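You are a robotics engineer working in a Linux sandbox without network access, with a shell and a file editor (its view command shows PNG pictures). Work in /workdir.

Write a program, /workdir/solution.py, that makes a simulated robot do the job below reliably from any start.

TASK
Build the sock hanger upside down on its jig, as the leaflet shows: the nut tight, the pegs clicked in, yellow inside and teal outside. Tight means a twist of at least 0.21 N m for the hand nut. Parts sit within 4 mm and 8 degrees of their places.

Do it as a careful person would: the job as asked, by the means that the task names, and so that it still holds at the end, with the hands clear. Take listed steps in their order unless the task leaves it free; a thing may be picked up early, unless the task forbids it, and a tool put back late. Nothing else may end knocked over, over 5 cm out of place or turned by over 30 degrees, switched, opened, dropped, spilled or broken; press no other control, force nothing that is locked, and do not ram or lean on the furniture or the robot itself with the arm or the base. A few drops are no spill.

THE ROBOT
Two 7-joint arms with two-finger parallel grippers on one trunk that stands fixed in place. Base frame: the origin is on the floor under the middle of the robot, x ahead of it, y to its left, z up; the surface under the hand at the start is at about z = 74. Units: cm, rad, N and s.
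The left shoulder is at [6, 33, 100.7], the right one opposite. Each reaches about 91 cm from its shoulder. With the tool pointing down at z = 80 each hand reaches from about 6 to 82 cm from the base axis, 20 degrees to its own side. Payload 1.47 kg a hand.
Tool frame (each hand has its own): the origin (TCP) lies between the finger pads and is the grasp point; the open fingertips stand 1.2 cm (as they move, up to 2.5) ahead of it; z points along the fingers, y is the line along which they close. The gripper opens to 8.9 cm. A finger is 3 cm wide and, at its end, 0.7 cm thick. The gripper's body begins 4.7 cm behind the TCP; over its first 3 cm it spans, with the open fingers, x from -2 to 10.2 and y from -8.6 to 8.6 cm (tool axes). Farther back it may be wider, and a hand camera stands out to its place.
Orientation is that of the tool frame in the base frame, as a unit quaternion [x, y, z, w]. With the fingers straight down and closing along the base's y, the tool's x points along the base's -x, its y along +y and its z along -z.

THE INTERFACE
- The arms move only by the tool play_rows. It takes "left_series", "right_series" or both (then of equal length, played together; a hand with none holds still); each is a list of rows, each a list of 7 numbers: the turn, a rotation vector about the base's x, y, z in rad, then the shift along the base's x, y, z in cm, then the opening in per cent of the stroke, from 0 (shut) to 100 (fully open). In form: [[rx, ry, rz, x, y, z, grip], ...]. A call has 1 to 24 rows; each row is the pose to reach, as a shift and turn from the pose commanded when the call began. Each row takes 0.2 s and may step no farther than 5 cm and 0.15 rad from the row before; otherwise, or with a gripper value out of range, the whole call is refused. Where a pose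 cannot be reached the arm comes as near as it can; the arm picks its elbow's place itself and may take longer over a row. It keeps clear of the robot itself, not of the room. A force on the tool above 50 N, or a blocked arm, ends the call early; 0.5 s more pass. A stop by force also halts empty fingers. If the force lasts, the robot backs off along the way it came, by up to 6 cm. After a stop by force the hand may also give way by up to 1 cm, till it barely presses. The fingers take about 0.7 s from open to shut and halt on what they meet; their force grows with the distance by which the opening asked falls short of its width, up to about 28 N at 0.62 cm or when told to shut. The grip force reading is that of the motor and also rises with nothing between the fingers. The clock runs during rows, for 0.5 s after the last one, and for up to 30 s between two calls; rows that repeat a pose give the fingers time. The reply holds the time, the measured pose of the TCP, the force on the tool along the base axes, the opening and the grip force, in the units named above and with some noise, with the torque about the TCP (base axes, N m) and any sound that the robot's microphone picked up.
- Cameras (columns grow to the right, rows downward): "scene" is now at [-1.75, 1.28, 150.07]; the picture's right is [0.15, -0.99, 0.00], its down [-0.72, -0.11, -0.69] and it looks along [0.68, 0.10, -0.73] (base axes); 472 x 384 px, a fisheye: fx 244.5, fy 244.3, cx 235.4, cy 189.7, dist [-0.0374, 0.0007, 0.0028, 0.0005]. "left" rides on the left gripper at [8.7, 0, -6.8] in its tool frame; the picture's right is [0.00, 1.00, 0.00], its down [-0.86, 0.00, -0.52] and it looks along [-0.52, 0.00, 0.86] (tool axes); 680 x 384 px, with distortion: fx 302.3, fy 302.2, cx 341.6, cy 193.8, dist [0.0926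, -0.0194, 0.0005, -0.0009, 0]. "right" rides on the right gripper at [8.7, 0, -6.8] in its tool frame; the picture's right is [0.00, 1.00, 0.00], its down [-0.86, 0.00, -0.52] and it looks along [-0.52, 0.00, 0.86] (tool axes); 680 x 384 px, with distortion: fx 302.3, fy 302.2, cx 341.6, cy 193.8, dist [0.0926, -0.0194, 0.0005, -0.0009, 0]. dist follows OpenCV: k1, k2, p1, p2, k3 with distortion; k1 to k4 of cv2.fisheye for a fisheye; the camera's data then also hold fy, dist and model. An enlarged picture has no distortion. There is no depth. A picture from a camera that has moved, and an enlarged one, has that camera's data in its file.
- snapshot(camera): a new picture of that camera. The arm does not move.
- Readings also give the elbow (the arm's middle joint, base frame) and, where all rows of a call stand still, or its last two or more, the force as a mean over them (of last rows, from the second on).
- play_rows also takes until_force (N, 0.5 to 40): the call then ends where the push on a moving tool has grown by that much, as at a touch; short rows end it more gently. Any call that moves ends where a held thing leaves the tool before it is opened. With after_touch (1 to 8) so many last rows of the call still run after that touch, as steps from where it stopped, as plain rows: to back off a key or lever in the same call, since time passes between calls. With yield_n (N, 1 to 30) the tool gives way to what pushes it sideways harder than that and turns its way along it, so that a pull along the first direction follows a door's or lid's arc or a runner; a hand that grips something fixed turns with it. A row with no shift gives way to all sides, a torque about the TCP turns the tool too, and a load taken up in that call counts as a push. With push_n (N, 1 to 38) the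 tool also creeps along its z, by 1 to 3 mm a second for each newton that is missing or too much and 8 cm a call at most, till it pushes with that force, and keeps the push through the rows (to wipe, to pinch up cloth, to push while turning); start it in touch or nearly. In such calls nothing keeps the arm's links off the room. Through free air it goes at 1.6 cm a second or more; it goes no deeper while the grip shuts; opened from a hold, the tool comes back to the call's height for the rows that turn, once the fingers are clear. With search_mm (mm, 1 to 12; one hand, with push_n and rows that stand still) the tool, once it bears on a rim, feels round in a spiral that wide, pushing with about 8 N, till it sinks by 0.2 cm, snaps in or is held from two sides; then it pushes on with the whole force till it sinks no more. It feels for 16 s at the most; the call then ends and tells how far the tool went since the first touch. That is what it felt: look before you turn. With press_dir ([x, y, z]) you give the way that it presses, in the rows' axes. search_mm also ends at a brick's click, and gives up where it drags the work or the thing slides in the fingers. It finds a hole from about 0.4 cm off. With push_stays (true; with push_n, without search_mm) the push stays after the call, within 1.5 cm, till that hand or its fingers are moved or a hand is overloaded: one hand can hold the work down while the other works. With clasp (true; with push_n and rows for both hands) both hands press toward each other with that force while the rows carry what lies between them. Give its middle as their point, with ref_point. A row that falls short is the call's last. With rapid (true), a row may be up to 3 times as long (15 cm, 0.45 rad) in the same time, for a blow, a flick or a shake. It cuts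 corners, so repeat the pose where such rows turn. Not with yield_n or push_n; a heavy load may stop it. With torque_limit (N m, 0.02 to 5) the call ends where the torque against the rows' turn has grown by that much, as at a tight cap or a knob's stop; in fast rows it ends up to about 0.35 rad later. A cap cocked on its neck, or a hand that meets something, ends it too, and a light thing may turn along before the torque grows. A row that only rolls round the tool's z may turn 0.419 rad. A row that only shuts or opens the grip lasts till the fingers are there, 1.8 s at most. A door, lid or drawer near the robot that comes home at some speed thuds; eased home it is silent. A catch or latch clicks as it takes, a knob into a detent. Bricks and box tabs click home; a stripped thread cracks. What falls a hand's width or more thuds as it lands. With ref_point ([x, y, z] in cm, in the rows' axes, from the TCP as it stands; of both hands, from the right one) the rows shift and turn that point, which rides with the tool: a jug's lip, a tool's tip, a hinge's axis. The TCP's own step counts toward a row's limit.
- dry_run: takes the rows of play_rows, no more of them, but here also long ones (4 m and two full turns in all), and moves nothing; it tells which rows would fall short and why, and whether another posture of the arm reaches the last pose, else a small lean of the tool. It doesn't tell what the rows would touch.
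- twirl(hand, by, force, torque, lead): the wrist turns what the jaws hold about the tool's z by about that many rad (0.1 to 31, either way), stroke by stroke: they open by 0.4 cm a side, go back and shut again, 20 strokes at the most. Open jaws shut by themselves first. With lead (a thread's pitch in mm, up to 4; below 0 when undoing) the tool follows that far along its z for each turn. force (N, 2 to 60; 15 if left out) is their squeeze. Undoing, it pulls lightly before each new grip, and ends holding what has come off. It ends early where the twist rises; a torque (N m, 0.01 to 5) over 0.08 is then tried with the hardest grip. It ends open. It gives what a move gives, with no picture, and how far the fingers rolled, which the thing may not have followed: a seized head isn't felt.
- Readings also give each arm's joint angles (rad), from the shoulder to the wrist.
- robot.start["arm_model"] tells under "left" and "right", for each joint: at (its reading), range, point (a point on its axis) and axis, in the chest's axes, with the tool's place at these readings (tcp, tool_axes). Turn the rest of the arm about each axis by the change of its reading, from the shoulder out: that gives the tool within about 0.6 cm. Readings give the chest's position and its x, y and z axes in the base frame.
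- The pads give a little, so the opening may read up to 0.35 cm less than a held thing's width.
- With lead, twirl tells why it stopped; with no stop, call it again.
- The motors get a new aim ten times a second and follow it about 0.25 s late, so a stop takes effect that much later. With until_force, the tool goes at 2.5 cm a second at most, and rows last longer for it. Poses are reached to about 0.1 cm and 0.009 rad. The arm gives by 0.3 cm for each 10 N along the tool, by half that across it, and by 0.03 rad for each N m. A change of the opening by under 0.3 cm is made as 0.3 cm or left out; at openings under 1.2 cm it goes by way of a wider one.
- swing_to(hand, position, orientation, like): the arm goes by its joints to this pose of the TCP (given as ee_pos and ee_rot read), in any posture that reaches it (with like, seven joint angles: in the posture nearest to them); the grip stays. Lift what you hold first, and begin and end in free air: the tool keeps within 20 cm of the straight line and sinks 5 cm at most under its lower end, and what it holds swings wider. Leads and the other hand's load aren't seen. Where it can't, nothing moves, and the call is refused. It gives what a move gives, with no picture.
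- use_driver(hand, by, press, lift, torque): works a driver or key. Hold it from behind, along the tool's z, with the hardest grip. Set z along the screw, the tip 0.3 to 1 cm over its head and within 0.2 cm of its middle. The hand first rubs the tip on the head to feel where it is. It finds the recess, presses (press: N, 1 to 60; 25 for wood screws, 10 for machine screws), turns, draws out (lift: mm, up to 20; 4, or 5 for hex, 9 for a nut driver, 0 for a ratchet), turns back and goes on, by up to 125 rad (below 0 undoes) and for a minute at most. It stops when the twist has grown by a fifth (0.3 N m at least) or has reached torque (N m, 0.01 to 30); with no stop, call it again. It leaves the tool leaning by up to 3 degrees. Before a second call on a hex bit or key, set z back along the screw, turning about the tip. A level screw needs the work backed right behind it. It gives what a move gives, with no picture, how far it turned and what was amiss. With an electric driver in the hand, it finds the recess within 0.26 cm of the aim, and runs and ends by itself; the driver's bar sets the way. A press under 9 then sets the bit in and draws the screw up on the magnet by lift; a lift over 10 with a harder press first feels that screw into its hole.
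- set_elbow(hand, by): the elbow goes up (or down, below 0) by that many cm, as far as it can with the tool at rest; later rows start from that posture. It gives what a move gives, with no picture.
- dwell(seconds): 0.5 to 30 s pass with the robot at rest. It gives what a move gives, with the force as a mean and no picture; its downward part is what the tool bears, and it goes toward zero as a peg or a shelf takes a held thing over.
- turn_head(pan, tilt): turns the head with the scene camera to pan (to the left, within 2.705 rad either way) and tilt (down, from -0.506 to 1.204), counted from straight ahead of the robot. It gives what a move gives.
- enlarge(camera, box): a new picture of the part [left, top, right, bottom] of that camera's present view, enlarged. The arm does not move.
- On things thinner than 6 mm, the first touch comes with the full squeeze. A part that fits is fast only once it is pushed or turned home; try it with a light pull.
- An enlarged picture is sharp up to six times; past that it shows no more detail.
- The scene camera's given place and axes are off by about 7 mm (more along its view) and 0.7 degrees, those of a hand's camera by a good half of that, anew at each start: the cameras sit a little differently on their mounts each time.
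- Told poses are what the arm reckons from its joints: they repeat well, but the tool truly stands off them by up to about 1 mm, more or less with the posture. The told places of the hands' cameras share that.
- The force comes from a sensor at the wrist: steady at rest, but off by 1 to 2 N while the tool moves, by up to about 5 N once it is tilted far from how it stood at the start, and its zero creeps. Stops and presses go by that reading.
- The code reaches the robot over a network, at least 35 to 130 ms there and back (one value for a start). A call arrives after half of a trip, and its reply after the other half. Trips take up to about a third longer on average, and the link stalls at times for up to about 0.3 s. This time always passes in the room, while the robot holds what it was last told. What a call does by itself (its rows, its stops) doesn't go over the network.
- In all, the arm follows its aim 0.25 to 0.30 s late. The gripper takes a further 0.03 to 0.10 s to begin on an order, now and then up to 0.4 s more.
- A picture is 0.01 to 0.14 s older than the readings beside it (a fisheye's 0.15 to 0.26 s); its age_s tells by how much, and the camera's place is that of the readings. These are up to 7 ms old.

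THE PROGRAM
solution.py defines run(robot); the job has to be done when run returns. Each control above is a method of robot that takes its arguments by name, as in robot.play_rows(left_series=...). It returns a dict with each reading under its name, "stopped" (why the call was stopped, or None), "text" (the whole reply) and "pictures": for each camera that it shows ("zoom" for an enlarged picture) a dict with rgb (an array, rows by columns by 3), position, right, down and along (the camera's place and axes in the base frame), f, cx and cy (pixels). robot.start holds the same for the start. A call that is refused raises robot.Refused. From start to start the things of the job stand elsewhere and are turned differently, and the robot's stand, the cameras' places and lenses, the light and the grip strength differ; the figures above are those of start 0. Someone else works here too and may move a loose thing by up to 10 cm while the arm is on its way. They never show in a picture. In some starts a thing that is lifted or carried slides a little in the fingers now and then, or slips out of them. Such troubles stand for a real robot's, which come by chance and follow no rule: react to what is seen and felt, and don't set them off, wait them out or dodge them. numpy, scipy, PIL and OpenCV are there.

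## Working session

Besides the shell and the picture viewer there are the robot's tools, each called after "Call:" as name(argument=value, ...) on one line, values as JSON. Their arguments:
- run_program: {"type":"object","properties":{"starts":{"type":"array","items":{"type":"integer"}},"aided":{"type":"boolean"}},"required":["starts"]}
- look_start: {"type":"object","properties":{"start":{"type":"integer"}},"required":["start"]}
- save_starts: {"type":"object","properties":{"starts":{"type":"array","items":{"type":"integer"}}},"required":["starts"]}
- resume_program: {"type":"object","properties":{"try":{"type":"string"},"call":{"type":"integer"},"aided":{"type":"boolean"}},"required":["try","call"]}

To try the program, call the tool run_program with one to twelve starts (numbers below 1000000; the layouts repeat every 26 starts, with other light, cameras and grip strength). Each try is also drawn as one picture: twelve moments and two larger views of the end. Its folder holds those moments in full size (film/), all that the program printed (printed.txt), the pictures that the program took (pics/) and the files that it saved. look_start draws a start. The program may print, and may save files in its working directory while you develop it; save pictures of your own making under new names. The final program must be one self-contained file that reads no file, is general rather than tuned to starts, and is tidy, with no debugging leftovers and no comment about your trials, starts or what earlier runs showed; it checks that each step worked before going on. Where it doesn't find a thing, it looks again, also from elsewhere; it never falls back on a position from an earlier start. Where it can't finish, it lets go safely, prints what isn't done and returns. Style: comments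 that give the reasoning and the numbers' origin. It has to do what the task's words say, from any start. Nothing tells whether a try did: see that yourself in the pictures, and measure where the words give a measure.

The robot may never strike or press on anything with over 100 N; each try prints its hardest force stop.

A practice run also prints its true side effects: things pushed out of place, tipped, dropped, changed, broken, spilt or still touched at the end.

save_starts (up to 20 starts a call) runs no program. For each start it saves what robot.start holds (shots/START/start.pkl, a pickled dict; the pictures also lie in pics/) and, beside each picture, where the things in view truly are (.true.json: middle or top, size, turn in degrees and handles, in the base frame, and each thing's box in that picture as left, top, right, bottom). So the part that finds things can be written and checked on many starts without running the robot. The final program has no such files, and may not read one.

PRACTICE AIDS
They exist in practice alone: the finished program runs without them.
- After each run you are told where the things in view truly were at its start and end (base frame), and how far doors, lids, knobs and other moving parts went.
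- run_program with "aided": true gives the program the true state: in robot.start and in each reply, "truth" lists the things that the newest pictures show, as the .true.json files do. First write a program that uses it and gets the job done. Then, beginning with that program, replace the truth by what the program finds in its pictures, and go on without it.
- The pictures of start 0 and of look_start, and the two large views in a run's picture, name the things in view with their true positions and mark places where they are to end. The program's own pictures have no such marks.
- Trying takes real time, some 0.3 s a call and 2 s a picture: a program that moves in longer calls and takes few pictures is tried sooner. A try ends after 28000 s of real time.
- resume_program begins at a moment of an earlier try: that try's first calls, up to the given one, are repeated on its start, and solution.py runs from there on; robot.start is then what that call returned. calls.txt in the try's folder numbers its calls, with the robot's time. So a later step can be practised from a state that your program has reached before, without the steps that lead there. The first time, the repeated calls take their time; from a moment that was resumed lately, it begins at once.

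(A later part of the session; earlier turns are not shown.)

```bash
cd /workdir; cat src/a_head.py src/b_view.py
```

```text
"""Builds the sock hanger upside down on its jig: six arms, the locking disc, the hand nut, the yellow and the teal pegs.

Lengths are cm, angles rad, forces N; poses are 4x4 matrices in the base frame unless a name says otherwise.
The hanger's arms are called bars here, to tell them from the robot's arms.
"""
import contextlib
import copy
import functools
import itertools
from collections import namedtuple

import cv2
import numpy as np
from scipy.ndimage import gaussian_filter1d, map_coordinates
from scipy.spatial.transform import Rotation

# ---------------------------------------------------------------- sizes of the kit, measured in its pictures and by touch
TABLE = 74.0
JIG_TOP, JIG_RADIUS, JIG_THICK = 81.68, 15.5, 1.35
JIG_LEG = (11.2, 9.95, 1.55)                         # half its length, how far it stands to the side, half its thickness
HUB_RADIUS = 4.68                                    # of the jig's opening; the hub lies flush in it and can spin
PIN_CIRCLE, PIN_HEIGHT = 2.7, 1.25
RIB_END, RIB_HEIGHT = 4.6, 1.0
STUD_HEIGHT = 4.65
# A bar's frame: origin on its upper face over the pin's hole, x toward the sockets.
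BAR_FROM, BAR_TO, BAR_WIDTH, BAR_HEIGHT = -0.65, 13.05, 1.2, 1.4
SOCKET = {'yellow': 5.8, 'teal': 11.8}
PIN_HOLE_RADIUS, SOCKET_RADIUS, RING_RADIUS = 0.385, 0.3, 0.52
# The disc's and the nut's frames: origin in the middle of the upper face.
DISC_RADIUS, DISC_PLATE, DISC_HEIGHT, BOSS_RADIUS, DISC_BORE = 4.4, 0.4, 1.6, 1.5, 0.55
NUT_RADIUS, NUT_WIDTH, NUT_HEIGHT, NUT_BORE = 1.57, 3.3, 1.4, 0.52       # the radius is the mean, the width is over its lobes
# A peg's frame: origin at the stem's tip, z up the peg, x across its two levers.
PEG_HEIGHT, PEG_THICK, PEG_PLUG = 7.3, 1.2, 0.8
PEG_IN_RACK = TABLE + 0.7
RACK_PITCH, RACK_SIZE = (4.5, 4.2), (12.8, 15.8, 1.5)
# The leaflet's frame: origin in the middle of its front foot, x toward its back.
LEAFLET_WIDTH, LEAFLET_HEIGHT, LEAFLET_SETBACK, LEAFLET_DEPTH = 42.0, 26.6, 14.1, 19.0

# ---------------------------------------------------------------- the robot, from its description and its arm model
STROKE = 8.9
UPPER_ARM, FOREARM, WRIST_OFFSET, WRIST_TO_TCP = 29.77, 35.12, 7.6, 24.68
FOREARM_SKEW = 0.22                                  # of the fifth joint's axis from the line between elbow and wrist
FINGERS_DOWN = np.diag([-1.0, 1.0, -1.0, 1.0])
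CAMERA_MOUNT = np.array([[0, -0.8559, -0.5171, 8.7], [1, 0, 0, 0], [0, -0.5171, 0.8559, -6.84], [0, 0, 0, 1]])
UP = np.array([0.0, 0.0, 1.0])


class Trouble(Exception):
    """A step did not work out; the caller tidies up, looks again and tries anew."""


class DeadEnd(Trouble):
    """A trouble that another try would not mend."""


class Stuck(DeadEnd):
    """No part of the kind that is due can be seen or reached."""


# ---------------------------------------------------------------- poses
def shift(x=0.0, y=0.0, z=0.0):
    pose = np.eye(4)
    pose[:3, 3] = x, y, z
    return pose


def turn(x=0.0, y=0.0, z=0.0):
    pose = np.eye(4)
    pose[:3, :3] = Rotation.from_rotvec([x, y, z]).as_matrix()
    return pose


def nudge(six):
    """A small change of pose: a shift, then a turn."""
    return shift(*six[:3]) @ turn(*six[3:6])


def shifts(offsets):
    poses = np.tile(np.eye(4), (len(offsets), 1, 1))
    poses[:, :3, 3] = offsets
    return poses


def turns(vectors):
    poses = np.tile(np.eye(4), (len(vectors), 1, 1))
    poses[:, :3, :3] = Rotation.from_rotvec(vectors).as_matrix()
    return poses


def inverse(pose):
    return np.linalg.inv(pose)


def carry(pose, points):
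    """Points given in a pose's frame, in the frame that the pose is given in; takes stacks of poses too."""
    return np.asarray(points, float) @ np.swapaxes(pose[..., :3, :3], -1, -2) + pose[..., None, :3, 3]


def unit(vectors):
    return vectors / np.maximum(np.linalg.norm(vectors, axis=-1, keepdims=True), 1e-9)


def heading(pose):
    return np.arctan2(pose[1, 0], pose[0, 0])


def nearest_turn(angle, to, period=2 * np.pi):
    return to + (angle - to + period / 2) % period - period / 2


def turn_between(start, end):
    return Rotation.from_matrix(end[:3, :3] @ start[:3, :3].T).as_rotvec()


def distance(a, b):
    return float(np.linalg.norm(a[:3, 3] - b[:3, 3]))


def near(a, b, shift_within, turn_within):
    return distance(a, b) < shift_within and np.linalg.norm(turn_between(a, b)) < turn_within


def spokes(count):
    angles = np.arange(count) * 2 * np.pi / count
    return np.stack([np.cos(angles), np.sin(angles), np.zeros(count)], 1)


def grid(*axes):
    return np.array(list(itertools.product(*axes)), float)


def sheet(middle, half, cell):
    """A level square of points round middle: x grows with the row, y with the column."""
    steps = cell * np.arange(-round(half / cell), round(half / cell) + 1)
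    return np.asarray(middle, float) + np.stack(np.meshgrid(steps, steps, [0.0], indexing='ij'), -1)[:, :, 0]


def line(start, end, spacing=1.0):
    start, end = np.asarray(start, float), np.asarray(end, float)
    return np.linspace(start, end, int(np.ceil(np.linalg.norm(end - start) / spacing)) + 1)


# ---------------------------------------------------------------- pictures
class View:
    """A picture and the camera that took it; a hand's picture also keeps the tool's pose."""

    def __init__(self, picture, tool=None, mount=None, opening=STROKE):
        self.rgb = np.asarray(picture['rgb'], np.float32)
        self.logs = np.moveaxis(np.log(self.rgb + 10), -1, 0).copy()
        self.channels = {}
        self.focal = np.array([picture['f'], picture.get('fy', picture['f'])], float)
        self.centre = np.array([picture['cx'], picture['cy']], float)
        self.fisheye = picture.get('model') == 'fisheye'
        self.dist = np.array(picture.get('dist', np.zeros(5)), float)
        self.pose = np.eye(4)
        self.pose[:3, :3] = Rotation.from_matrix(np.column_stack([picture[k] for k in ('right', 'down', 'along')])).as_matrix()
        self.pose[:3, 3] = picture['position']
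        self.tool, self.hidden = None, np.zeros(self.rgb.shape[:2], np.float32)
        if tool is not None:
            # The camera's axes are told to more digits than the tool's, and they ride with it.
            self.tool = self.pose @ inverse(CAMERA_MOUNT)
            self.tool[:3, 3] = tool[:3, 3]
            self.pose = self.tool @ mount
            self.hidden = self.cover([carry(self.tool, piece) for piece in finger_pieces(opening)])

    @property
    def eye(self):
        return self.pose[:3, 3]

    def project(self, points, camera=None):
        """Pixels of points; far outside the picture for what lies behind or beside the lens."""
        camera = self.pose if camera is None else camera
        local = (np.asarray(points, float) - camera[:3, 3]) @ camera[:3, :3]
        flat = local[..., :2] / np.maximum(local[..., 2:], 1e-3)
        square = np.maximum((flat ** 2).sum(-1, keepdims=True), 1e-12)
        if self.fisheye:
            angle = np.arctan(np.sqrt(square))
            bent = flat * angle * np.polyval([*self.dist[::-1], 1.0], angle ** 2) / np.sqrt(square)
        else:
            k1, k2, p1, p2, k3 = self.dist
            square = np.minimum(square, 3.0)         # the lens polynomial folds back beyond the picture's corners
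            x, y = flat[..., :1], flat[..., 1:]
            bent = flat * (1 + k1 * square + k2 * square ** 2 + k3 * square ** 3) + np.concatenate(
                [2 * p1 * x * y + p2 * (square + 2 * x * x), p1 * (square + 2 * y * y) + 2 * p2 * x * y], -1)
        return np.where(local[..., 2:] > 0.1, bent * self.focal + self.centre, -1e4)

    def inside(self, pixels, border=1.0):
        height, width = self.rgb.shape[:2]
        return ((pixels >= border) & (pixels <= [width - 1 - border, height - 1 - border])).all(-1)

    def shows(self, points):
        """Which points are in the picture and not hidden."""
        pixels = self.project(points)
        return self.inside(pixels, 2) & (self.sample(self.hidden, pixels) == 0)

    def cover(self, pieces):
        """A mask of the picture: 1 where these convex pieces lie, each given by its corners."""
        mask = np.zeros(self.rgb.shape[:2], np.float32)
        for piece in pieces:
            # Lines between all corners are drawn in short steps, since the lens bends them and some pass behind it.
            pairs = piece[np.array(list(itertools.combinations(range(len(piece)), 2)))] if len(piece) <= 8 else piece[:, None]
            points = np.linspace(pairs[:, 0], pairs[:, -1], 25 if len(piece) <= 8 else 1).reshape(-1, 3)
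            pixels = self.project(points[(points - self.eye) @ self.pose[:3, 2] > 1.0])
            if len(pixels) > 2:
                cv2.fillConvexPoly(mask, cv2.convexHull(np.clip(pixels, -2e4, 2e4).round().astype(np.int32)), 1.0)
        return mask

    def behind(self, pieces, border=2):
        """The same picture, with what lies behind these pieces counted as hidden, as what is behind the fingers is."""
        view = copy.copy(self)
        view.hidden = np.maximum(self.hidden, cv2.dilate(self.cover(pieces), np.ones((2 * border + 1,) * 2)))
        return view

    def tint(self, name):
        """From 0 to 1, how much each pixel has this colour; by ratios to green, which shade leaves alone.

        Glare draws every colour toward grey, so the borders lie close to those of the wood and the table.
        """
        red, green, blue = self.logs
        warm, cool = red - green, blue - green
        margins = {'blue': lambda: np.minimum(cool - 0.2, cool - warm - 0.45) / 0.15,
                   'red': lambda: (warm + 0.75 * cool - 0.3) / 0.2,
                   'yellow': lambda: (-cool - 1.3 * abs(warm - 0.05) - 0.6) / 0.2,
                   'teal': lambda: np.minimum(-warm - 0.42, 0.18 - cool) / 0.2,
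                   'wood': lambda: np.minimum(np.minimum(warm - 0.04, 0.7 - warm) / 0.06, np.minimum(-cool - 0.2, cool + 1.1) / 0.1),
                   'table': lambda: np.minimum(np.minimum(-warm - 0.04, warm + 0.5) / 0.08, (0.15 - cool) / 0.1)}
        if name not in self.channels:
            self.channels[name] = np.clip(0.5 + margins[name](), 0, 1)
        return self.channels[name]

    def mixed(self, mix):
        if mix not in self.channels:
            self.channels[mix] = self.rgb @ np.float32(mix)
        return self.channels[mix]

    @staticmethod
    def sample(channel, pixels):
        return map_coordinates(channel, [pixels[..., 1], pixels[..., 0]], order=1, mode='constant')

    def read(self, channel, points):
        return self.sample(channel, self.project(points))

    def plan(self, channel, points):
        """A channel laid out on a level grid of points, and where the picture shows them."""
        pixels = self.project(points).astype(np.float32)
        shown = self.inside(pixels) & (cv2.remap(self.hidden, pixels, None, cv2.INTER_LINEAR) == 0)
        return cv2.remap(channel, pixels, None, cv2.INTER_LINEAR), shown


class Edge:
    """Sample points on an edge of a part; going outward over it, the given mix of red, green and blue rises."""

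    def __init__(self, points, along, outward, mix):
        self.points = np.asarray(points, float)
        self.along = np.broadcast_to(along, self.points.shape)
        self.outward = np.broadcast_to(outward, self.points.shape)
        self.mix = tuple(mix)

    @classmethod
    def circle(cls, centre, radius, mix, count=48):
        rays = spokes(count)
        return cls(np.asarray(centre) + radius * rays, np.cross(UP, rays), rays, mix)

    @classmethod
    def straight(cls, start, end, outward, mix, spacing=0.2):
        return cls(line(start, end, spacing), unit(np.subtract(end, start, dtype=float)), outward, mix)

    def only(self, keep):
        return Edge(self.points[keep], self.along[keep], self.outward[keep], self.mix)

    def moved(self, pose):
        return Edge(carry(pose, self.points), self.along @ pose[:3, :3].T, self.outward @ pose[:3, :3].T, self.mix)

    def find(self, view, pose, span, least=12.0):
        """Searches across the edge, span cm either way, for a step of at least so many grey levels.

        Gives the model points that have one, the pixels where it is, the normals there, and cm per pixel.
        """
        points = carry(pose, self.points)
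        pixels = view.project(points)
        along = unit(view.project(carry(pose, self.points + 0.02 * self.along)) - pixels)
        normals = along[:, ::-1] * [1, -1]
        outward = view.project(carry(pose, self.points + 0.02 * self.outward)) - pixels
        normals = normals * np.sign((outward * normals).sum(1))[:, None]
        scale = np.linalg.norm(points - view.eye, axis=1) / view.focal[0]
        reach = max(3.0, span / np.median(scale)) if len(scale) else 3.0
        steps = np.arange(-reach - 2, reach + 2.01, 0.5)
        track = pixels[:, None] + normals[:, None] * steps[:, None]
        profile = view.sample(view.mixed(self.mix), np.clip(track, 0, np.array(view.rgb.shape[1::-1]) - 1))
        slope = 8 * gaussian_filter1d(profile, 2.0, axis=1, order=1)          # about the height of a sharp step
        best = slope.argmax(1)
        rows, peak = np.arange(len(best)), np.clip(best, 1, len(steps) - 2)
        before, top, after = slope[rows, peak - 1], slope[rows, peak], slope[rows, peak + 1]
        offset = steps[peak] + 0.25 * (before - after) / np.minimum(before - 2 * top + after, -1e-6)
        found = pixels + normals * offset[:, None]
        good = view.shows(points) & view.inside(found, 2) & (top > least) & (abs(offset) < reach + 1)
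        return self.points[good], found[good], normals[good], scale[good]


def solve(misses, values, spread, noise):
    """Robust Gauss-Newton. spread is each unknown's prior about zero; misses much larger than noise count for little."""
    values, count = np.array(values, float), len(spread)
    for _ in range(6):
        miss = misses(values)
        slopes = np.column_stack([(misses(values + 1e-4 * np.eye(count)[k]) - miss) / 1e-4 for k in range(count)])
        weights = 1 / (noise ** 2 + miss ** 2) / 6    # neighbouring samples share their errors, so six count as one
        prior = np.diag(1 / np.square(spread))
        values -= np.linalg.solve(slopes.T @ (slopes * weights[:, None]) + prior, slopes.T @ (weights * miss) + prior @ values)
    return values


def fit(views, edges, pose, spread, spans, frame=None):
    """Moves a thing's pose till its edges lie on those in the pictures; edges(view, pose) lists what a view can show.

    spread is the shift and turn to be expected in the given frame, by default along the base's axes at the pose.
    Gives the pose, and for each kind of edge that is in view the share of its samples that lie on a step.
    """
    frame = shift(*pose[:3, 3]) if frame is None else frame
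    local, six = inverse(frame) @ pose, np.zeros(6)
    for span in spans:
        seen, place = [], frame @ nudge(six) @ local
        for view in views:
            for index, edge in enumerate(edges(view, place)):
                seen.append((view, index, view.shows(carry(place, edge.points)).sum(), *edge.find(view, place, span)))
        if sum(len(item[3]) for item in seen) < 10:
            return pose, np.zeros(1)

        def misses(values):
            moved = frame @ nudge(values) @ local
            return [((view.project(carry(moved, points)) - found) * normals).sum(1) * scale
                    for view, _, _, points, found, normals, scale in seen]

        six = solve(lambda values: np.concatenate(misses(values)), six, np.maximum(spread, 1e-5), span / 4)
    kinds = [item[1] for item in seen]
    wanted = np.bincount(kinds, [item[2] for item in seen])
    met = np.bincount(kinds, [(abs(miss) < max(span, 0.12)).sum() for miss in misses(six)])
    return frame @ nudge(six) @ local, (met / np.maximum(wanted, 1))[wanted >= min(8, wanted.max())]
```

```bash
cd /workdir; cat src/c_hand.py src/d_parts.py
```

```text
# ---------------------------------------------------------------- what the hand must keep clear of
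def beyond(over):
    """The gap to a solid from how far points lie beyond its faces; as in all solids' gap, each point is a column."""
    return np.sqrt(np.square(np.maximum(over, 0)).sum(0)) + np.minimum(over.max(0), 0)


class Box:
    def __init__(self, pose, low, high):
        self.pose = pose @ shift(*np.add(low, high) / 2)
        self.half = np.subtract(high, low) / 2
        self.middle, self.extent = self.pose[:3, 3], abs(self.pose[:3, :3]) @ self.half

    def gap(self, points):
        return beyond(abs(self.pose[:3, :3].T @ (points - self.middle[:, None])) - self.half[:, None])


class Easel(Box):
    """The leaflet: a box with its front cut back along the printed face."""

    def __init__(self, pose):
        super().__init__(pose, (0, -LEAFLET_WIDTH / 2, 0), (LEAFLET_DEPTH, LEAFLET_WIDTH / 2, LEAFLET_HEIGHT))
        self.foot, self.normal = pose[:3, 3], pose[:3, :3] @ unit(np.array([-LEAFLET_HEIGHT, 0, LEAFLET_SETBACK]))

    def gap(self, points):
        """It topples at a touch and its place is known less well than the jig's, so it counts 0.5 cm larger."""
        return np.maximum(super().gap(points), self.normal @ (points - self.foot[:, None])) - 0.5


class Drum:
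    """An upright cylinder."""

    def __init__(self, centre, radius, low, high):
        self.middle, self.extent = np.array([centre[0], centre[1], (low + high) / 2]), np.array([radius, radius, (high - low) / 2])

    def gap(self, points):
        x, y, z = points - self.middle[:, None]
        return beyond(np.array([np.sqrt(x * x + y * y) - self.extent[0], abs(z) - self.extent[2]]))


def clearance(points, solids, most=5.0):
    """For each point, the gap to the nearest solid, or to the table, which fingertips may come 0.15 cm nearer to."""
    columns = points.reshape(-1, 3).T.copy()
    gap = np.minimum(columns[2] - TABLE + 0.15, most)
    middles, extents = np.reshape([(solid.middle, solid.extent + most + 0.5) for solid in solids], (-1, 2, 3)).swapaxes(0, 1)
    for k in np.flatnonzero(((middles - extents < columns.max(1)) & (middles + extents > columns.min(1))).all(1)):
        close = np.flatnonzero((abs(columns - middles[k, :, None]) < extents[k, :, None]).all(0))
        gap[close] = np.minimum(gap[close], solids[k].gap(columns[:, close]))
    return gap.reshape(points.shape[:-1])


def tip_ahead(opening):
    """How far the fingertips stand ahead of the TCP: they swing on links 5.47 cm long, farthest out at 1.8 cm open."""
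    return 2.52 - 5.47 + np.sqrt(5.47 ** 2 - (opening / 2 - 0.9) ** 2)


@functools.lru_cache(maxsize=None)
def hand_points(opening):
    """Points on the hand's skin in the tool frame, from its side views, and the gap that each has to keep."""
    side, tip = opening / 2, tip_ahead(opening)
    knuckle, elbow = (side + 1.75, tip - 4.6), (5.3 + 0.38 * opening, -4.1 - 0.035 * opening ** 2)
    finger = np.vstack([grid(np.linspace(-1.5, 1.5, 5), [side + 0.1, side + 0.78], [tip, tip - 1, tip - 2.5, tip - 4]),
                        grid([-0.9, 0, 0.9], [side + 1.35], [tip - 1, tip - 2.2, tip - 3.4])])
    link = np.vstack([line((x, *start), (x, *end)) for x in (-0.9, 0.9)
                      for start, end in ((knuckle, elbow), (elbow, (5.1, -9.0)))])
    body = [grid([-half, 0, half] if z > -5 else [-half, half], np.linspace(-5.15, 5.15, 8), [z])
            for z, half in ((-4.7, 2.1), (-6.2, 2.3), (-8, 2.6), (-10, 2.9), (-12.5, 3.3), (-15.5, 3.75))]
    body += [grid([-1.5, 0, 1.5], [-5.15, 5.15], [-6.2, -8, -10, -12.5, -15.5]),
             grid([-5.5, -4.3], [-1.6, 0, 1.6], [-8, -10, -12])]                       # the box on the hand's back
    body += [line((start[0], y, start[1]), (end[0], y, end[1]), 1.3) for y in (-1.3, 0, 1.3)
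             for start, end in (((7.3, -7.4), (9.5, -6.2)), ((9.5, -6.2), (11, -8.8)), ((3.6, -11.5), (7.3, -8.8)))]  # camera
    body += [radius * spokes(12) + [0, 0, z] for radius, z in ((5.4, -17), (6, -21), (7, -25), (7, -30))]   # wrist
    parts = [finger, finger * [1, -1, 1], link, link * [1, -1, 1], np.vstack(body)]
    return np.vstack(parts), np.concatenate([np.full(len(part), gap) for part, gap in zip(parts, (0.22, 0.22, 0.35, 0.35, 0.45))])


def finger_pieces(opening):
    """What the hand's camera sees of the fingers, as convex pieces in the tool frame, a little enlarged."""
    side, tip = opening / 2, tip_ahead(opening)
    pieces = [grid([-1.55, 1.55], [side - 0.08, side + 0.85], [tip + 0.1, tip - 5.0]),
              grid([-1.1, 1.1], [side, side + 1.45], [tip - 0.8, tip - 5.0]),
              np.vstack([grid([-1.2, 1.2], [side + 0.3, side + 2.4], [tip - 3.4]), grid([-1.2, 1.2], [side + 1.5, 5.9 + 0.38 * opening], [-5.5])])]
    return pieces + [piece * [1, -1, 1] for piece in pieces]


# A wide open finger's outline: the pad's tip and far side, the finger's tip and back, and its rib; y counts from the pad.
FINGER_EDGES = [Edge.straight(np.multiply(start, [1, side, 1]), np.multiply(end, [1, side, 1]), np.multiply(outward, [1, side, 1]), (0.5, 0.5, 0.5), 0.12)
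                .moved(shift(y=side * (STROKE - 0.01) / 2)) for side in (-1, 1) for start, end, outward in (
                    ((1.1, 0, 1.03), (-1.1, 0, 1.03), (0, 0, 1)), ((-1.45, 0, 0.5), (-1.45, 0, -2.2), (-1, 0, 0)),
                    ((1.5, 0.3, 1.02), (1.5, 0.6, 1.02), (0, 0, 1)), ((1.5, 0.76, 0.7), (1.5, 0.76, -0.6), (0, 1, 0)),
                    ((0.9, 1.3, -1.3), (0.9, 1.3, -2.3), (0, 1, 0)))]


# ---------------------------------------------------------------- a hand
class Hand:
    def __init__(self, robot, side):
        self.robot, self.side = robot, side
        self.sign = 1 if side == 'left' else -1
        self.shoulder = np.add(robot.start['chest position'], robot.start['arm_model'][side]['point'][1])
        self.mount, self.parked, self.sag = CAMERA_MOUNT, False, 0.0
        self.clicked = False
        self.take_up(None)
        self.note(robot.start)
        self.opening = self.width                    # as asked for; width is as read

    def call(self, control, **arguments):
        try:
            return self.note(getattr(self.robot, control)(**arguments))
        except self.robot.Refused as refusal:
            raise Trouble(f'the robot refused a move: {refusal}') from refusal

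    def note(self, reply):
        self.reply = reply
        self.pose = shift(*reply[self.side + '_ee_pos']) @ shift(z=-self.sag)
        self.pose[:3, :3] = Rotation.from_quat(reply[self.side + '_ee_rot']).as_matrix()
        self.width = reply[self.side + '_grip_width']
        self.joints = np.array(reply[self.side + '_joint angles'])
        self.force = np.array(reply.get(self.side + '_mean force', reply[self.side + '_contact_force']), float)
        self.twist = reply[self.side + '_ft_torque'][2]
        self.clicked |= 'snap' in str(reply.get('heard'))
        return reply

    def take_up(self, kind, held=None, span=0.0):
        """Notes what the fingers hold: its kind, its pose in the tool frame and its width between them."""
        self.kind, self.held, self.span = kind, held, span

    def correct_height(self, view, sag):
        """The tool truly stands a millimetre or two off its told height; this takes in what a picture shows of that."""
        self.sag += sag
        for pose in (self.pose, view.pose, view.tool):
            pose[2, 3] -= sag

    # ---- reach
    def posture(self, poses):
        """For each tool pose, the span from the shoulder to the wrist, and the spin from where the last joint ends.

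        That joint cannot turn the camera past the forearm; an elbow that leans moves that place by up to 0.4 rad.
        """
        axis = poses[..., :3, 2]
        back = self.shoulder - (poses[..., :3, 3] - WRIST_TO_TCP * axis)
        along = (back * axis).sum(-1)
        across = back - along[..., None] * axis
        spin = np.arctan2((np.cross(poses[..., :3, 0], unit(across)) * axis).sum(-1), (poses[..., :3, 0] * unit(across)).sum(-1))
        return np.hypot(np.linalg.norm(across, axis=-1) - WRIST_OFFSET, along), spin % (2 * np.pi)

    def bend(self, poses):
        """For each tool pose, how far the wrist bends down from the forearm's axis, with the elbow up.

        Near zero the fifth joint whirls round, and the wrist may come out of it flipped, with little reach left.
        """
        axis = poses[..., :3, 2]
        wrist = poses[..., :3, 3] - WRIST_TO_TCP * axis - self.shoulder
        normal = unit(np.cross(UP, wrist))
        wrist = wrist + WRIST_OFFSET * np.cross(normal, axis)
        span = np.linalg.norm(wrist, axis=-1)
        sag = np.arccos(np.clip((FOREARM ** 2 + span ** 2 - UPPER_ARM ** 2) / (2 * FOREARM * span), -1, 1)) + FOREARM_SKEW
        return np.arctan2((np.cross(unit(wrist), axis) * normal).sum(-1), (unit(wrist) * axis).sum(-1)) - sag

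    def stretch(self, poses):
        """For each tool pose, the cm by which the arm could still stretch or fold, or its wrist straighten; a rad counts 30 cm.

        The robot keeps the wrist about 25 cm off the other shoulder.
        """
        span = self.posture(poses)[0]
        apart = np.linalg.norm(poses[..., :3, 3] - WRIST_TO_TCP * poses[..., :3, 2] - self.shoulder * [1, -1, 1], axis=-1)
        return np.min([UPPER_ARM + FOREARM - span, span - 15.0, 30 * (self.bend(poses) - 0.05), apart - 25.0], 0)

    def slack(self, poses):
        """For each tool pose, the cm that the arm has to spare with its elbow up; below zero it is out of reach."""
        return np.minimum(self.stretch(poses), 30 * (np.pi - 0.5 - abs(self.posture(poses)[1] - np.pi)))

    def room(self, poses, opening, solids):
        """For each tool pose, by how much the hand keeps more than its gaps, and the forearm 1 cm.

        The forearm is about 10 cm thick and, with the elbow up, stays above the line from the wrist to the shoulder.
        """
        points, gaps = hand_points(round(opening, 1))
        wrists = poses[:, :3, 3] - WRIST_TO_TCP * poses[:, :3, 2]
        forearm = wrists[:, None] + unit(self.shoulder - wrists)[:, None] * np.arange(4, 36, 2)[:, None]
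        underside = (forearm[:, :, None] + np.vstack([-5 * UP, 4 * spokes(6) - 3 * UP])).reshape(len(poses), -1, 3)
        return np.minimum((clearance(carry(poses, points), solids) - gaps).min(-1), clearance(underside, solids).min(-1) - 1.0)

    def effort(self, start, end):
        """A cost for the time that it takes from poses to poses."""
        return 0.01 * np.linalg.norm(end[..., :3, 3] - start[..., :3, 3], axis=-1) + 0.12 * abs(self.posture(end)[1] - self.posture(start)[1])

    def coordinates(self, pose):
        """Range, bearing and height from the shoulder, the tool's lean, and its spin from the last joint's end."""
        x, y = pose[:2, 3] - self.shoulder[:2]
        bearing = np.arctan2(y, x)
        normal = np.cross(-UP, pose[:3, 2])
        lean = unit(normal) * np.arccos(np.clip(-pose[2, 2], -1, 1))
        spin = heading(turn(*-lean) @ pose @ FINGERS_DOWN) - bearing
        return np.array([np.hypot(x, y), bearing, pose[2, 3], *lean[:2], nearest_turn(spin, self.posture(pose)[1])])

    def standing(self):
        """The coordinates as the tool stands; near the last joint's end only its reading tells on which side the spin is."""
        coordinates = self.coordinates(self.pose)
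        return np.r_[coordinates[:5], nearest_turn(coordinates[5], np.pi + self.sign * self.joints[6])]

    def pose_at(self, coordinates):
        reach, bearing, z, lean_x, lean_y, spin = coordinates
        place = shift(*(self.shoulder[:2] + reach * np.array([np.cos(bearing), np.sin(bearing)])), z)
        return place @ turn(lean_x, lean_y) @ turn(z=spin + bearing) @ FINGERS_DOWN

    # ---- moves
    def rows(self, poses):
        return [[*map(float, turn_between(self.pose, pose)), *map(float, pose[:3, 3] - self.pose[:3, 3]),
                 float(np.clip(100 * self.opening / STROKE, 0, 100))] for pose in poses]

    def play(self, poses, **options):
        """Plays poses as rows, twenty to a call so that no call turns by half a turn; ends at the first stop."""
        for first in range(0, len(poses), 20):
            if first and not near(self.pose, poses[first - 1], 0.9, 0.1):
                raise Trouble('a pose is out of reach')
            if self.call('play_rows', **{self.side + '_series': self.rows(poses[first:first + 20])}, **options)['stopped']:
                break
        return self.reply['stopped']

    def move(self, goal, step=2.0, rest=0, **options):
        """Goes in a straight line, step cm to a row."""
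        twist, way = turn_between(self.pose, goal), goal[:3, 3] - self.pose[:3, 3]
        count = int(max(1, np.ceil(np.linalg.norm(way) / step), np.ceil(np.linalg.norm(twist) / 0.12)))
        poses = []
        for part in np.arange(1, count + 1) / count:
            poses.append(turn(*twist * part) @ self.pose)
            poses[-1][:3, 3] = self.pose[:3, 3] + way * part
        return self.play(poses + [goal] * rest, **options)

    def feel(self, goal, force, step=0.5):
        """Goes slowly, and stops where it meets something."""
        return self.move(goal, step, until_force=force)

    def grip(self, opening):
        self.opening = opening
        return self.play([self.pose] * 2)

    def above(self, pose):
        return self.pose[2, 3] - pose[2, 3]

    def holds(self, width):
        """The pads give, so the opening may read 0.35 cm under a held thing's width."""
        return self.opening == 0 and width - 0.45 < self.width < width + 0.35

    def route(self, goal, solids):
        """The lowest way to a pose that the arm reaches and that keeps 1.5 cm more than the hand's gaps, else the best."""
        start, end = self.standing(), self.coordinates(goal)
        best = (-np.inf, None)
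        for rise, draw in sorted(grid([0, 3, 6, 10, 14, 19, 25], [0, 3, 7, 12, 18]).tolist(), key=sum):
            corners = [start, start.copy(), end.copy(), end]
            for corner in corners[1:3]:
                corner[0] = min(corner[0], max(start[0], end[0], 55.0) - draw)
                corner[2] = max(corner[2], min(start[2], end[2]) + rise)
            poses = []
            for a, b in zip(corners, corners[1:]):
                length = np.hypot(np.hypot(b[0] - a[0], max(a[0], b[0]) * (b[1] - a[1])), b[2] - a[2])
                lean = max(np.hypot(*a[3:5]), np.hypot(*b[3:5]))                  # lean and spin add up more, the more it leans
                angle = np.linalg.norm([b[3] - a[3], b[4] - a[4], b[5] - a[5] + b[1] - a[1]]) * max(1, 0.85 + 0.3 * lean)
                count = int(np.ceil(max(length / 4.0, angle / 0.125) - 0.01))
                poses += [self.pose_at(a + (b - a) * k / (2 * count)) for k in range(1, 2 * count + 1)]
            poses = np.array([self.pose] + poses)
            room, slack = self.room(poses, max(self.opening, self.width), solids), self.stretch(poses)
            if self.kind:
                room = np.minimum(room, clearance(carry(poses @ self.held, self.kind.skin), solids).min(1) - 0.2)
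            # Near its two ends the way need only be as free as those are.
            ends = [np.linalg.norm(poses[:, :3, 3] - poses[k, :3, 3], axis=1) for k in (0, -1)]
            need = np.minimum(1.5, np.minimum(room[0] + 0.1 * ends[0], room[-1] + 0.1 * ends[1]) - 0.05)
            merit = min((room - need).min(), slack.min() - min(0.5, slack[0], slack[-1]) + 0.1)
            if merit >= 0:
                return list(poses[2::2])
            if (room >= np.minimum(need, 0)).all() and merit > best[0]:
                best = merit, list(poses[2::2])
        if best[0] < -1.5:
            raise Trouble('no free way')
        return best[1]

    def travel(self, goal, solids):
        """The repeated last row lets the arm come to rest before a picture is taken."""
        stopped = self.play(self.route(goal, solids) + [goal])
        if not stopped:
            self.raise_elbow()
        if not stopped and not near(self.pose, goal, 0.3, 0.03):
            stopped = self.move(goal, rest=1)
        if stopped or distance(self.pose, goal) > 0.6:
            raise Trouble(stopped or 'a pose is out of reach')

    def raise_elbow(self):
        """The arm lets its elbow drift to the side, which costs reach and shifts the last joint's end."""
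        wrist = self.pose[:3, 3] - WRIST_TO_TCP * self.pose[:3, 2]
        if abs((self.reply[self.side + '_elbow'] - self.shoulder) @ unit(np.cross(UP, wrist - self.shoulder))) > 9:
            self.call('set_elbow', hand=self.side, by=20)

    @property
    def flipped(self):
        return self.joints[5] < -0.3 or abs(self.joints[4]) > 2.2

    @property
    def wound_up(self):
        """Whether the shoulder's first and third joints have turned against each other, toward their ends."""
        return abs(self.joints[2]) > 1.5

    def unwind(self, pose):
        """Only at the parking place, since the tool may swing 20 cm wide; the angles are those of a flat posture there."""
        like = [-1.0, -0.5, 0.0, 2.27, 0.0, 1.4, float(self.sign * (self.posture(pose)[1] - np.pi))]
        with contextlib.suppress(Trouble):
            self.call('swing_to', hand=self.side, position=pose[:3, 3].tolist(),
                      orientation=Rotation.from_matrix(pose[:3, :3]).as_quat().tolist(), like=like)

    # ---- pictures
    def look(self):
        return View(self.robot.snapshot(camera=self.side)['pictures'][self.side], self.pose, self.mount, self.width)

    def calibrate(self):
        """Finds how the camera truly sits on the hand, by the dark outline of the wide open fingers; gives the view, or None."""
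        picture = self.robot.snapshot(camera=self.side)['pictures'][self.side]
        view = View(picture)
        view.pose = CAMERA_MOUNT
        # The mounts are said to be off by about 0.4 cm, more along the view, and 0.4 degrees.
        seen, shares = fit([view], lambda view, pose: FINGER_EDGES, np.eye(4), [0.25, 0.25, 0.45, 0.005, 0.005, 0.005],
                           (1.0, 0.4, 0.15, 0.08), CAMERA_MOUNT)
        if shares.mean() < 0.7:
            return None
        self.mount = inverse(seen) @ CAMERA_MOUNT
        return View(picture, self.pose, self.mount, self.width)
# ---------------------------------------------------------------- the loose parts
def barrel(radius, low, high, count=24):
    return np.vstack([radius * spokes(count) + z * UP for z in (low, high)])


def rounded_box(low, high, cut):
    corners, middle = grid(*zip(low, high)), np.add(low, high) / 2
    return np.vstack([corners - cut * np.sign(corners - middle) * (1 - axis) for axis in np.eye(3)])


def prism(*corners):
    """A piece of a peg, from its outline in x and z."""
    return np.array([(x, y, z) for x, z in corners for y in (-PEG_THICK / 2, PEG_THICK / 2)])


class Kind:
    """A part's shape and looks.

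    pieces are convex, each given by its corners. Going outward over the part's outline the mix of red, green and blue
    rises. face is points that show its colour from any side. circles are the edges of holes and rings in its upper face.
    pinches are the ways to take it, each as the point between the pads, the line along which they close, the width,
    how far the tips reach below it, and a cost. lies are the turns in which it rests on a table.
    """

    def __init__(self, name, tint, mix, pieces, face, circles=(), pinches=(), lies=(np.eye(4),), spacing=0.2):
        self.name, self.tint, self.mix, self.pieces, self.face = name, tint, mix, pieces, face
        self.circles, self.pinches, self.lies, self.spacing = list(circles), pinches, lies, spacing
        self.corners = np.vstack(pieces)
        self.low, self.high = self.corners.min(0), self.corners.max(0)
        self.middle = (self.low + self.high) / 2
        spine = np.eye(3)[np.argmax(self.high - self.low)] * np.max(self.high - self.low) / 2
        self.spine = line(self.middle - 0.9 * spine, self.middle + 0.9 * spine, 0.6)
        self.skin = np.vstack([self.corners, self.spine])

    def at(self, pose):
        return [carry(pose, piece) for piece in self.pieces]

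    def outline(self, view, pose):
        eye = carry(inverse(pose), [view.eye])[0]
        axes = pose[:3, :3].T @ view.pose[:3, :3]
        points, along, inner = [], [], []
        for piece in self.pieces:
            local = (piece - eye) @ axes
            hull = piece[cv2.convexHull((local[:, :2] / np.maximum(local[:, 2:], 0.1)).astype(np.float32), returnPoints=False)[:, 0]]
            sides = np.roll(hull, -1, 0) - hull
            reach = np.r_[0, np.cumsum(np.linalg.norm(sides, axis=1))]
            marks = np.arange(self.spacing / 2, reach[-1], self.spacing)
            which = np.searchsorted(reach, marks) - 1
            along.append(unit(sides[which]))
            points.append(hull[which] + along[-1] * (marks - reach[which])[:, None])
            inner.append(points[-1] - piece.mean(0))
        points, along, inner = np.vstack(points), np.vstack(along), np.vstack(inner)
        outward = unit(np.cross(along, points - eye))
        outward *= np.sign((outward * inner).sum(1))[:, None]
        beyond = points + outward * 2.5 * np.linalg.norm(points - eye, axis=1)[:, None] / view.focal[0]
        return Edge(points, along, outward, self.mix).only(view.read(view.cover(self.at(pose)), carry(pose, beyond)) < 0.5)

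    def edges(self, view, pose):
        facing = unit(view.eye - carry(pose, [self.middle])[0]) @ pose[:3, 2] > 0.3
        return [self.outline(view, pose)] + (self.circles if facing else [])

    def nearest_lie(self, pose):
        return max(self.lies, key=lambda lie: lie[2, :3] @ pose[2, :3])

    def resting(self, point, turned, level):
        """The pose, turned so, with its middle over the point and its lowest corner on the level."""
        pose = turned @ shift(*-self.middle)
        return shift(point[0], point[1], level - carry(pose, self.corners)[:, 2].min()) @ pose


X, Y = np.eye(3)[:2]
RINGS = {'yellow': Edge.circle((SOCKET['yellow'], 0, 0), RING_RADIUS, (0, 0, 1), 24),
         'teal': Edge.circle((SOCKET['teal'], 0, 0), RING_RADIUS, (1, 0, 0), 24)}
# A bar is best held just outside the hub's ribs: near the hole, so that a push on the pin has little leverage on the grip.
BAR = Kind('bar', None, (-0.7, 0, -0.7), [rounded_box((BAR_FROM, -BAR_WIDTH / 2, -BAR_HEIGHT), (BAR_TO, BAR_WIDTH / 2, 0), 0.12)],
           line(X, 11 * X), [Edge.circle((0, 0, 0), PIN_HOLE_RADIUS, (1, 0, 0), 24), *RINGS.values()],
           [((x, 0, -BAR_HEIGHT / 2), axis, width, 0.4, 0.12 * abs(x - 4.5))
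            for x in np.arange(0.5, 13) for axis, width in ((Y, BAR_WIDTH), (UP, BAR_HEIGHT))],
           [turn(x=quarter * np.pi / 2) for quarter in range(4)], spacing=0.5)
DISC = Kind('disc', 'blue', (0.7, 0, -0.7),
            [barrel(DISC_RADIUS, -DISC_HEIGHT, DISC_PLATE - DISC_HEIGHT, 48), barrel(BOSS_RADIUS, -DISC_HEIGHT, 0)],
            barrel(3.6, -1.3, -1.2, 12), [Edge.circle((0, 0, 0), DISC_BORE, (0, 0, 1), 24)],
            [((0, 0, -0.7), axis, 2 * BOSS_RADIUS, 0.3, 0) for axis in spokes(24)[:12]], spacing=0.4)
NUT = Kind('nut', 'red', (-0.7, 0.7, 0), [barrel(NUT_RADIUS, -NUT_HEIGHT, 0)],
           barrel(1.1, -0.7, 0, 12), [Edge.circle((0, 0, 0), NUT_BORE, (1, 0, 0), 24)],
           [((0, 0, -NUT_HEIGHT / 2), axis, NUT_WIDTH, 0.4, 0) for axis in spokes(24)[:12]])
# Plug, collar, rod, the two levers, and the jaws with their nearly parallel waist.
PEG_PIECES = [barrel(0.275, 0, PEG_PLUG, 12), barrel(0.55, PEG_PLUG, 1.3, 16), barrel(0.18, 1.3, 4.4, 8),
              *[prism((side * 0.92, 1.78), (side * 0.7, 1.75), (side * 0.28, 4.45), (side * 0.61, 4.45)) for side in (-1, 1)],
              prism((-0.61, 4.4), (-0.57, 6.0), (-0.3, PEG_HEIGHT), (0.3, PEG_HEIGHT), (0.57, 6.0), (0.61, 4.4))]
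# A peg is held by its jaws; only to fetch a dropped one also by their edges, by the levers, or end to end.
PEG_PINCHES = [((0, 0, 5.6), Y, PEG_THICK, 1.0, 0), ((0, 0, 4.9), Y, PEG_THICK, 1.0, 1.5)] + [
    (z * UP, axis, width, bite, cost + 1 - bite) for bite in (1.0, 0.3) for z, axis, width, cost in (
        (5.6, Y, PEG_THICK, 6), (5.6, X, 1.2, 6), (3.0, Y, PEG_THICK, 7), (1.8, X, 1.84, 8), (PEG_HEIGHT / 2, UP, PEG_HEIGHT, 8))]
PEG_LIES = [turn(x=side * np.pi / 2) for side in (-1, 1)] + [turn(y=side * (np.pi / 2 + 0.08)) for side in (-1, 1)]     # flat, and on a lever
PEGS = {tint: Kind(tint + ' peg', tint, mix, PEG_PIECES, line(2.2 * UP, 6.8 * UP, 0.3), (), PEG_PINCHES, PEG_LIES)
        for tint, mix in (('yellow', (-0.4, 0, 1)), ('teal', (1, -0.6, 0)))}
# The rack's frame: origin in the middle of its board, at the height of the pegs' tips.
BOARD = Kind('rack', 'wood', (-2.0, 2.0, 0), [grid([-0.5, 0.5], [-0.5, 0.5], [0, 1]) * RACK_SIZE + (TABLE - PEG_IN_RACK) * UP], None, spacing=0.5)


class Part:
    """A part and where it is; range is how far the camera was that saw it there."""

    def __init__(self, kind, pose, range=0.0):
        self.kind, self.pose, self.range = kind, pose, range

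    @property
    def middle(self):
        return carry(self.pose, [self.kind.middle])[0]

    @property
    def upright(self):
        return self.pose[2, 2] > 0.9

    def pieces(self):
        return self.kind.at(self.pose)

    def solids(self):
        if self.kind in (DISC, NUT) and self.upright:
            return [Drum(piece.mean(0), np.ptp(piece[:, 0]) / 2, piece[:, 2].min(), piece[:, 2].max()) for piece in self.pieces()]
        return [Box(self.pose, self.kind.low, self.kind.high)]
```

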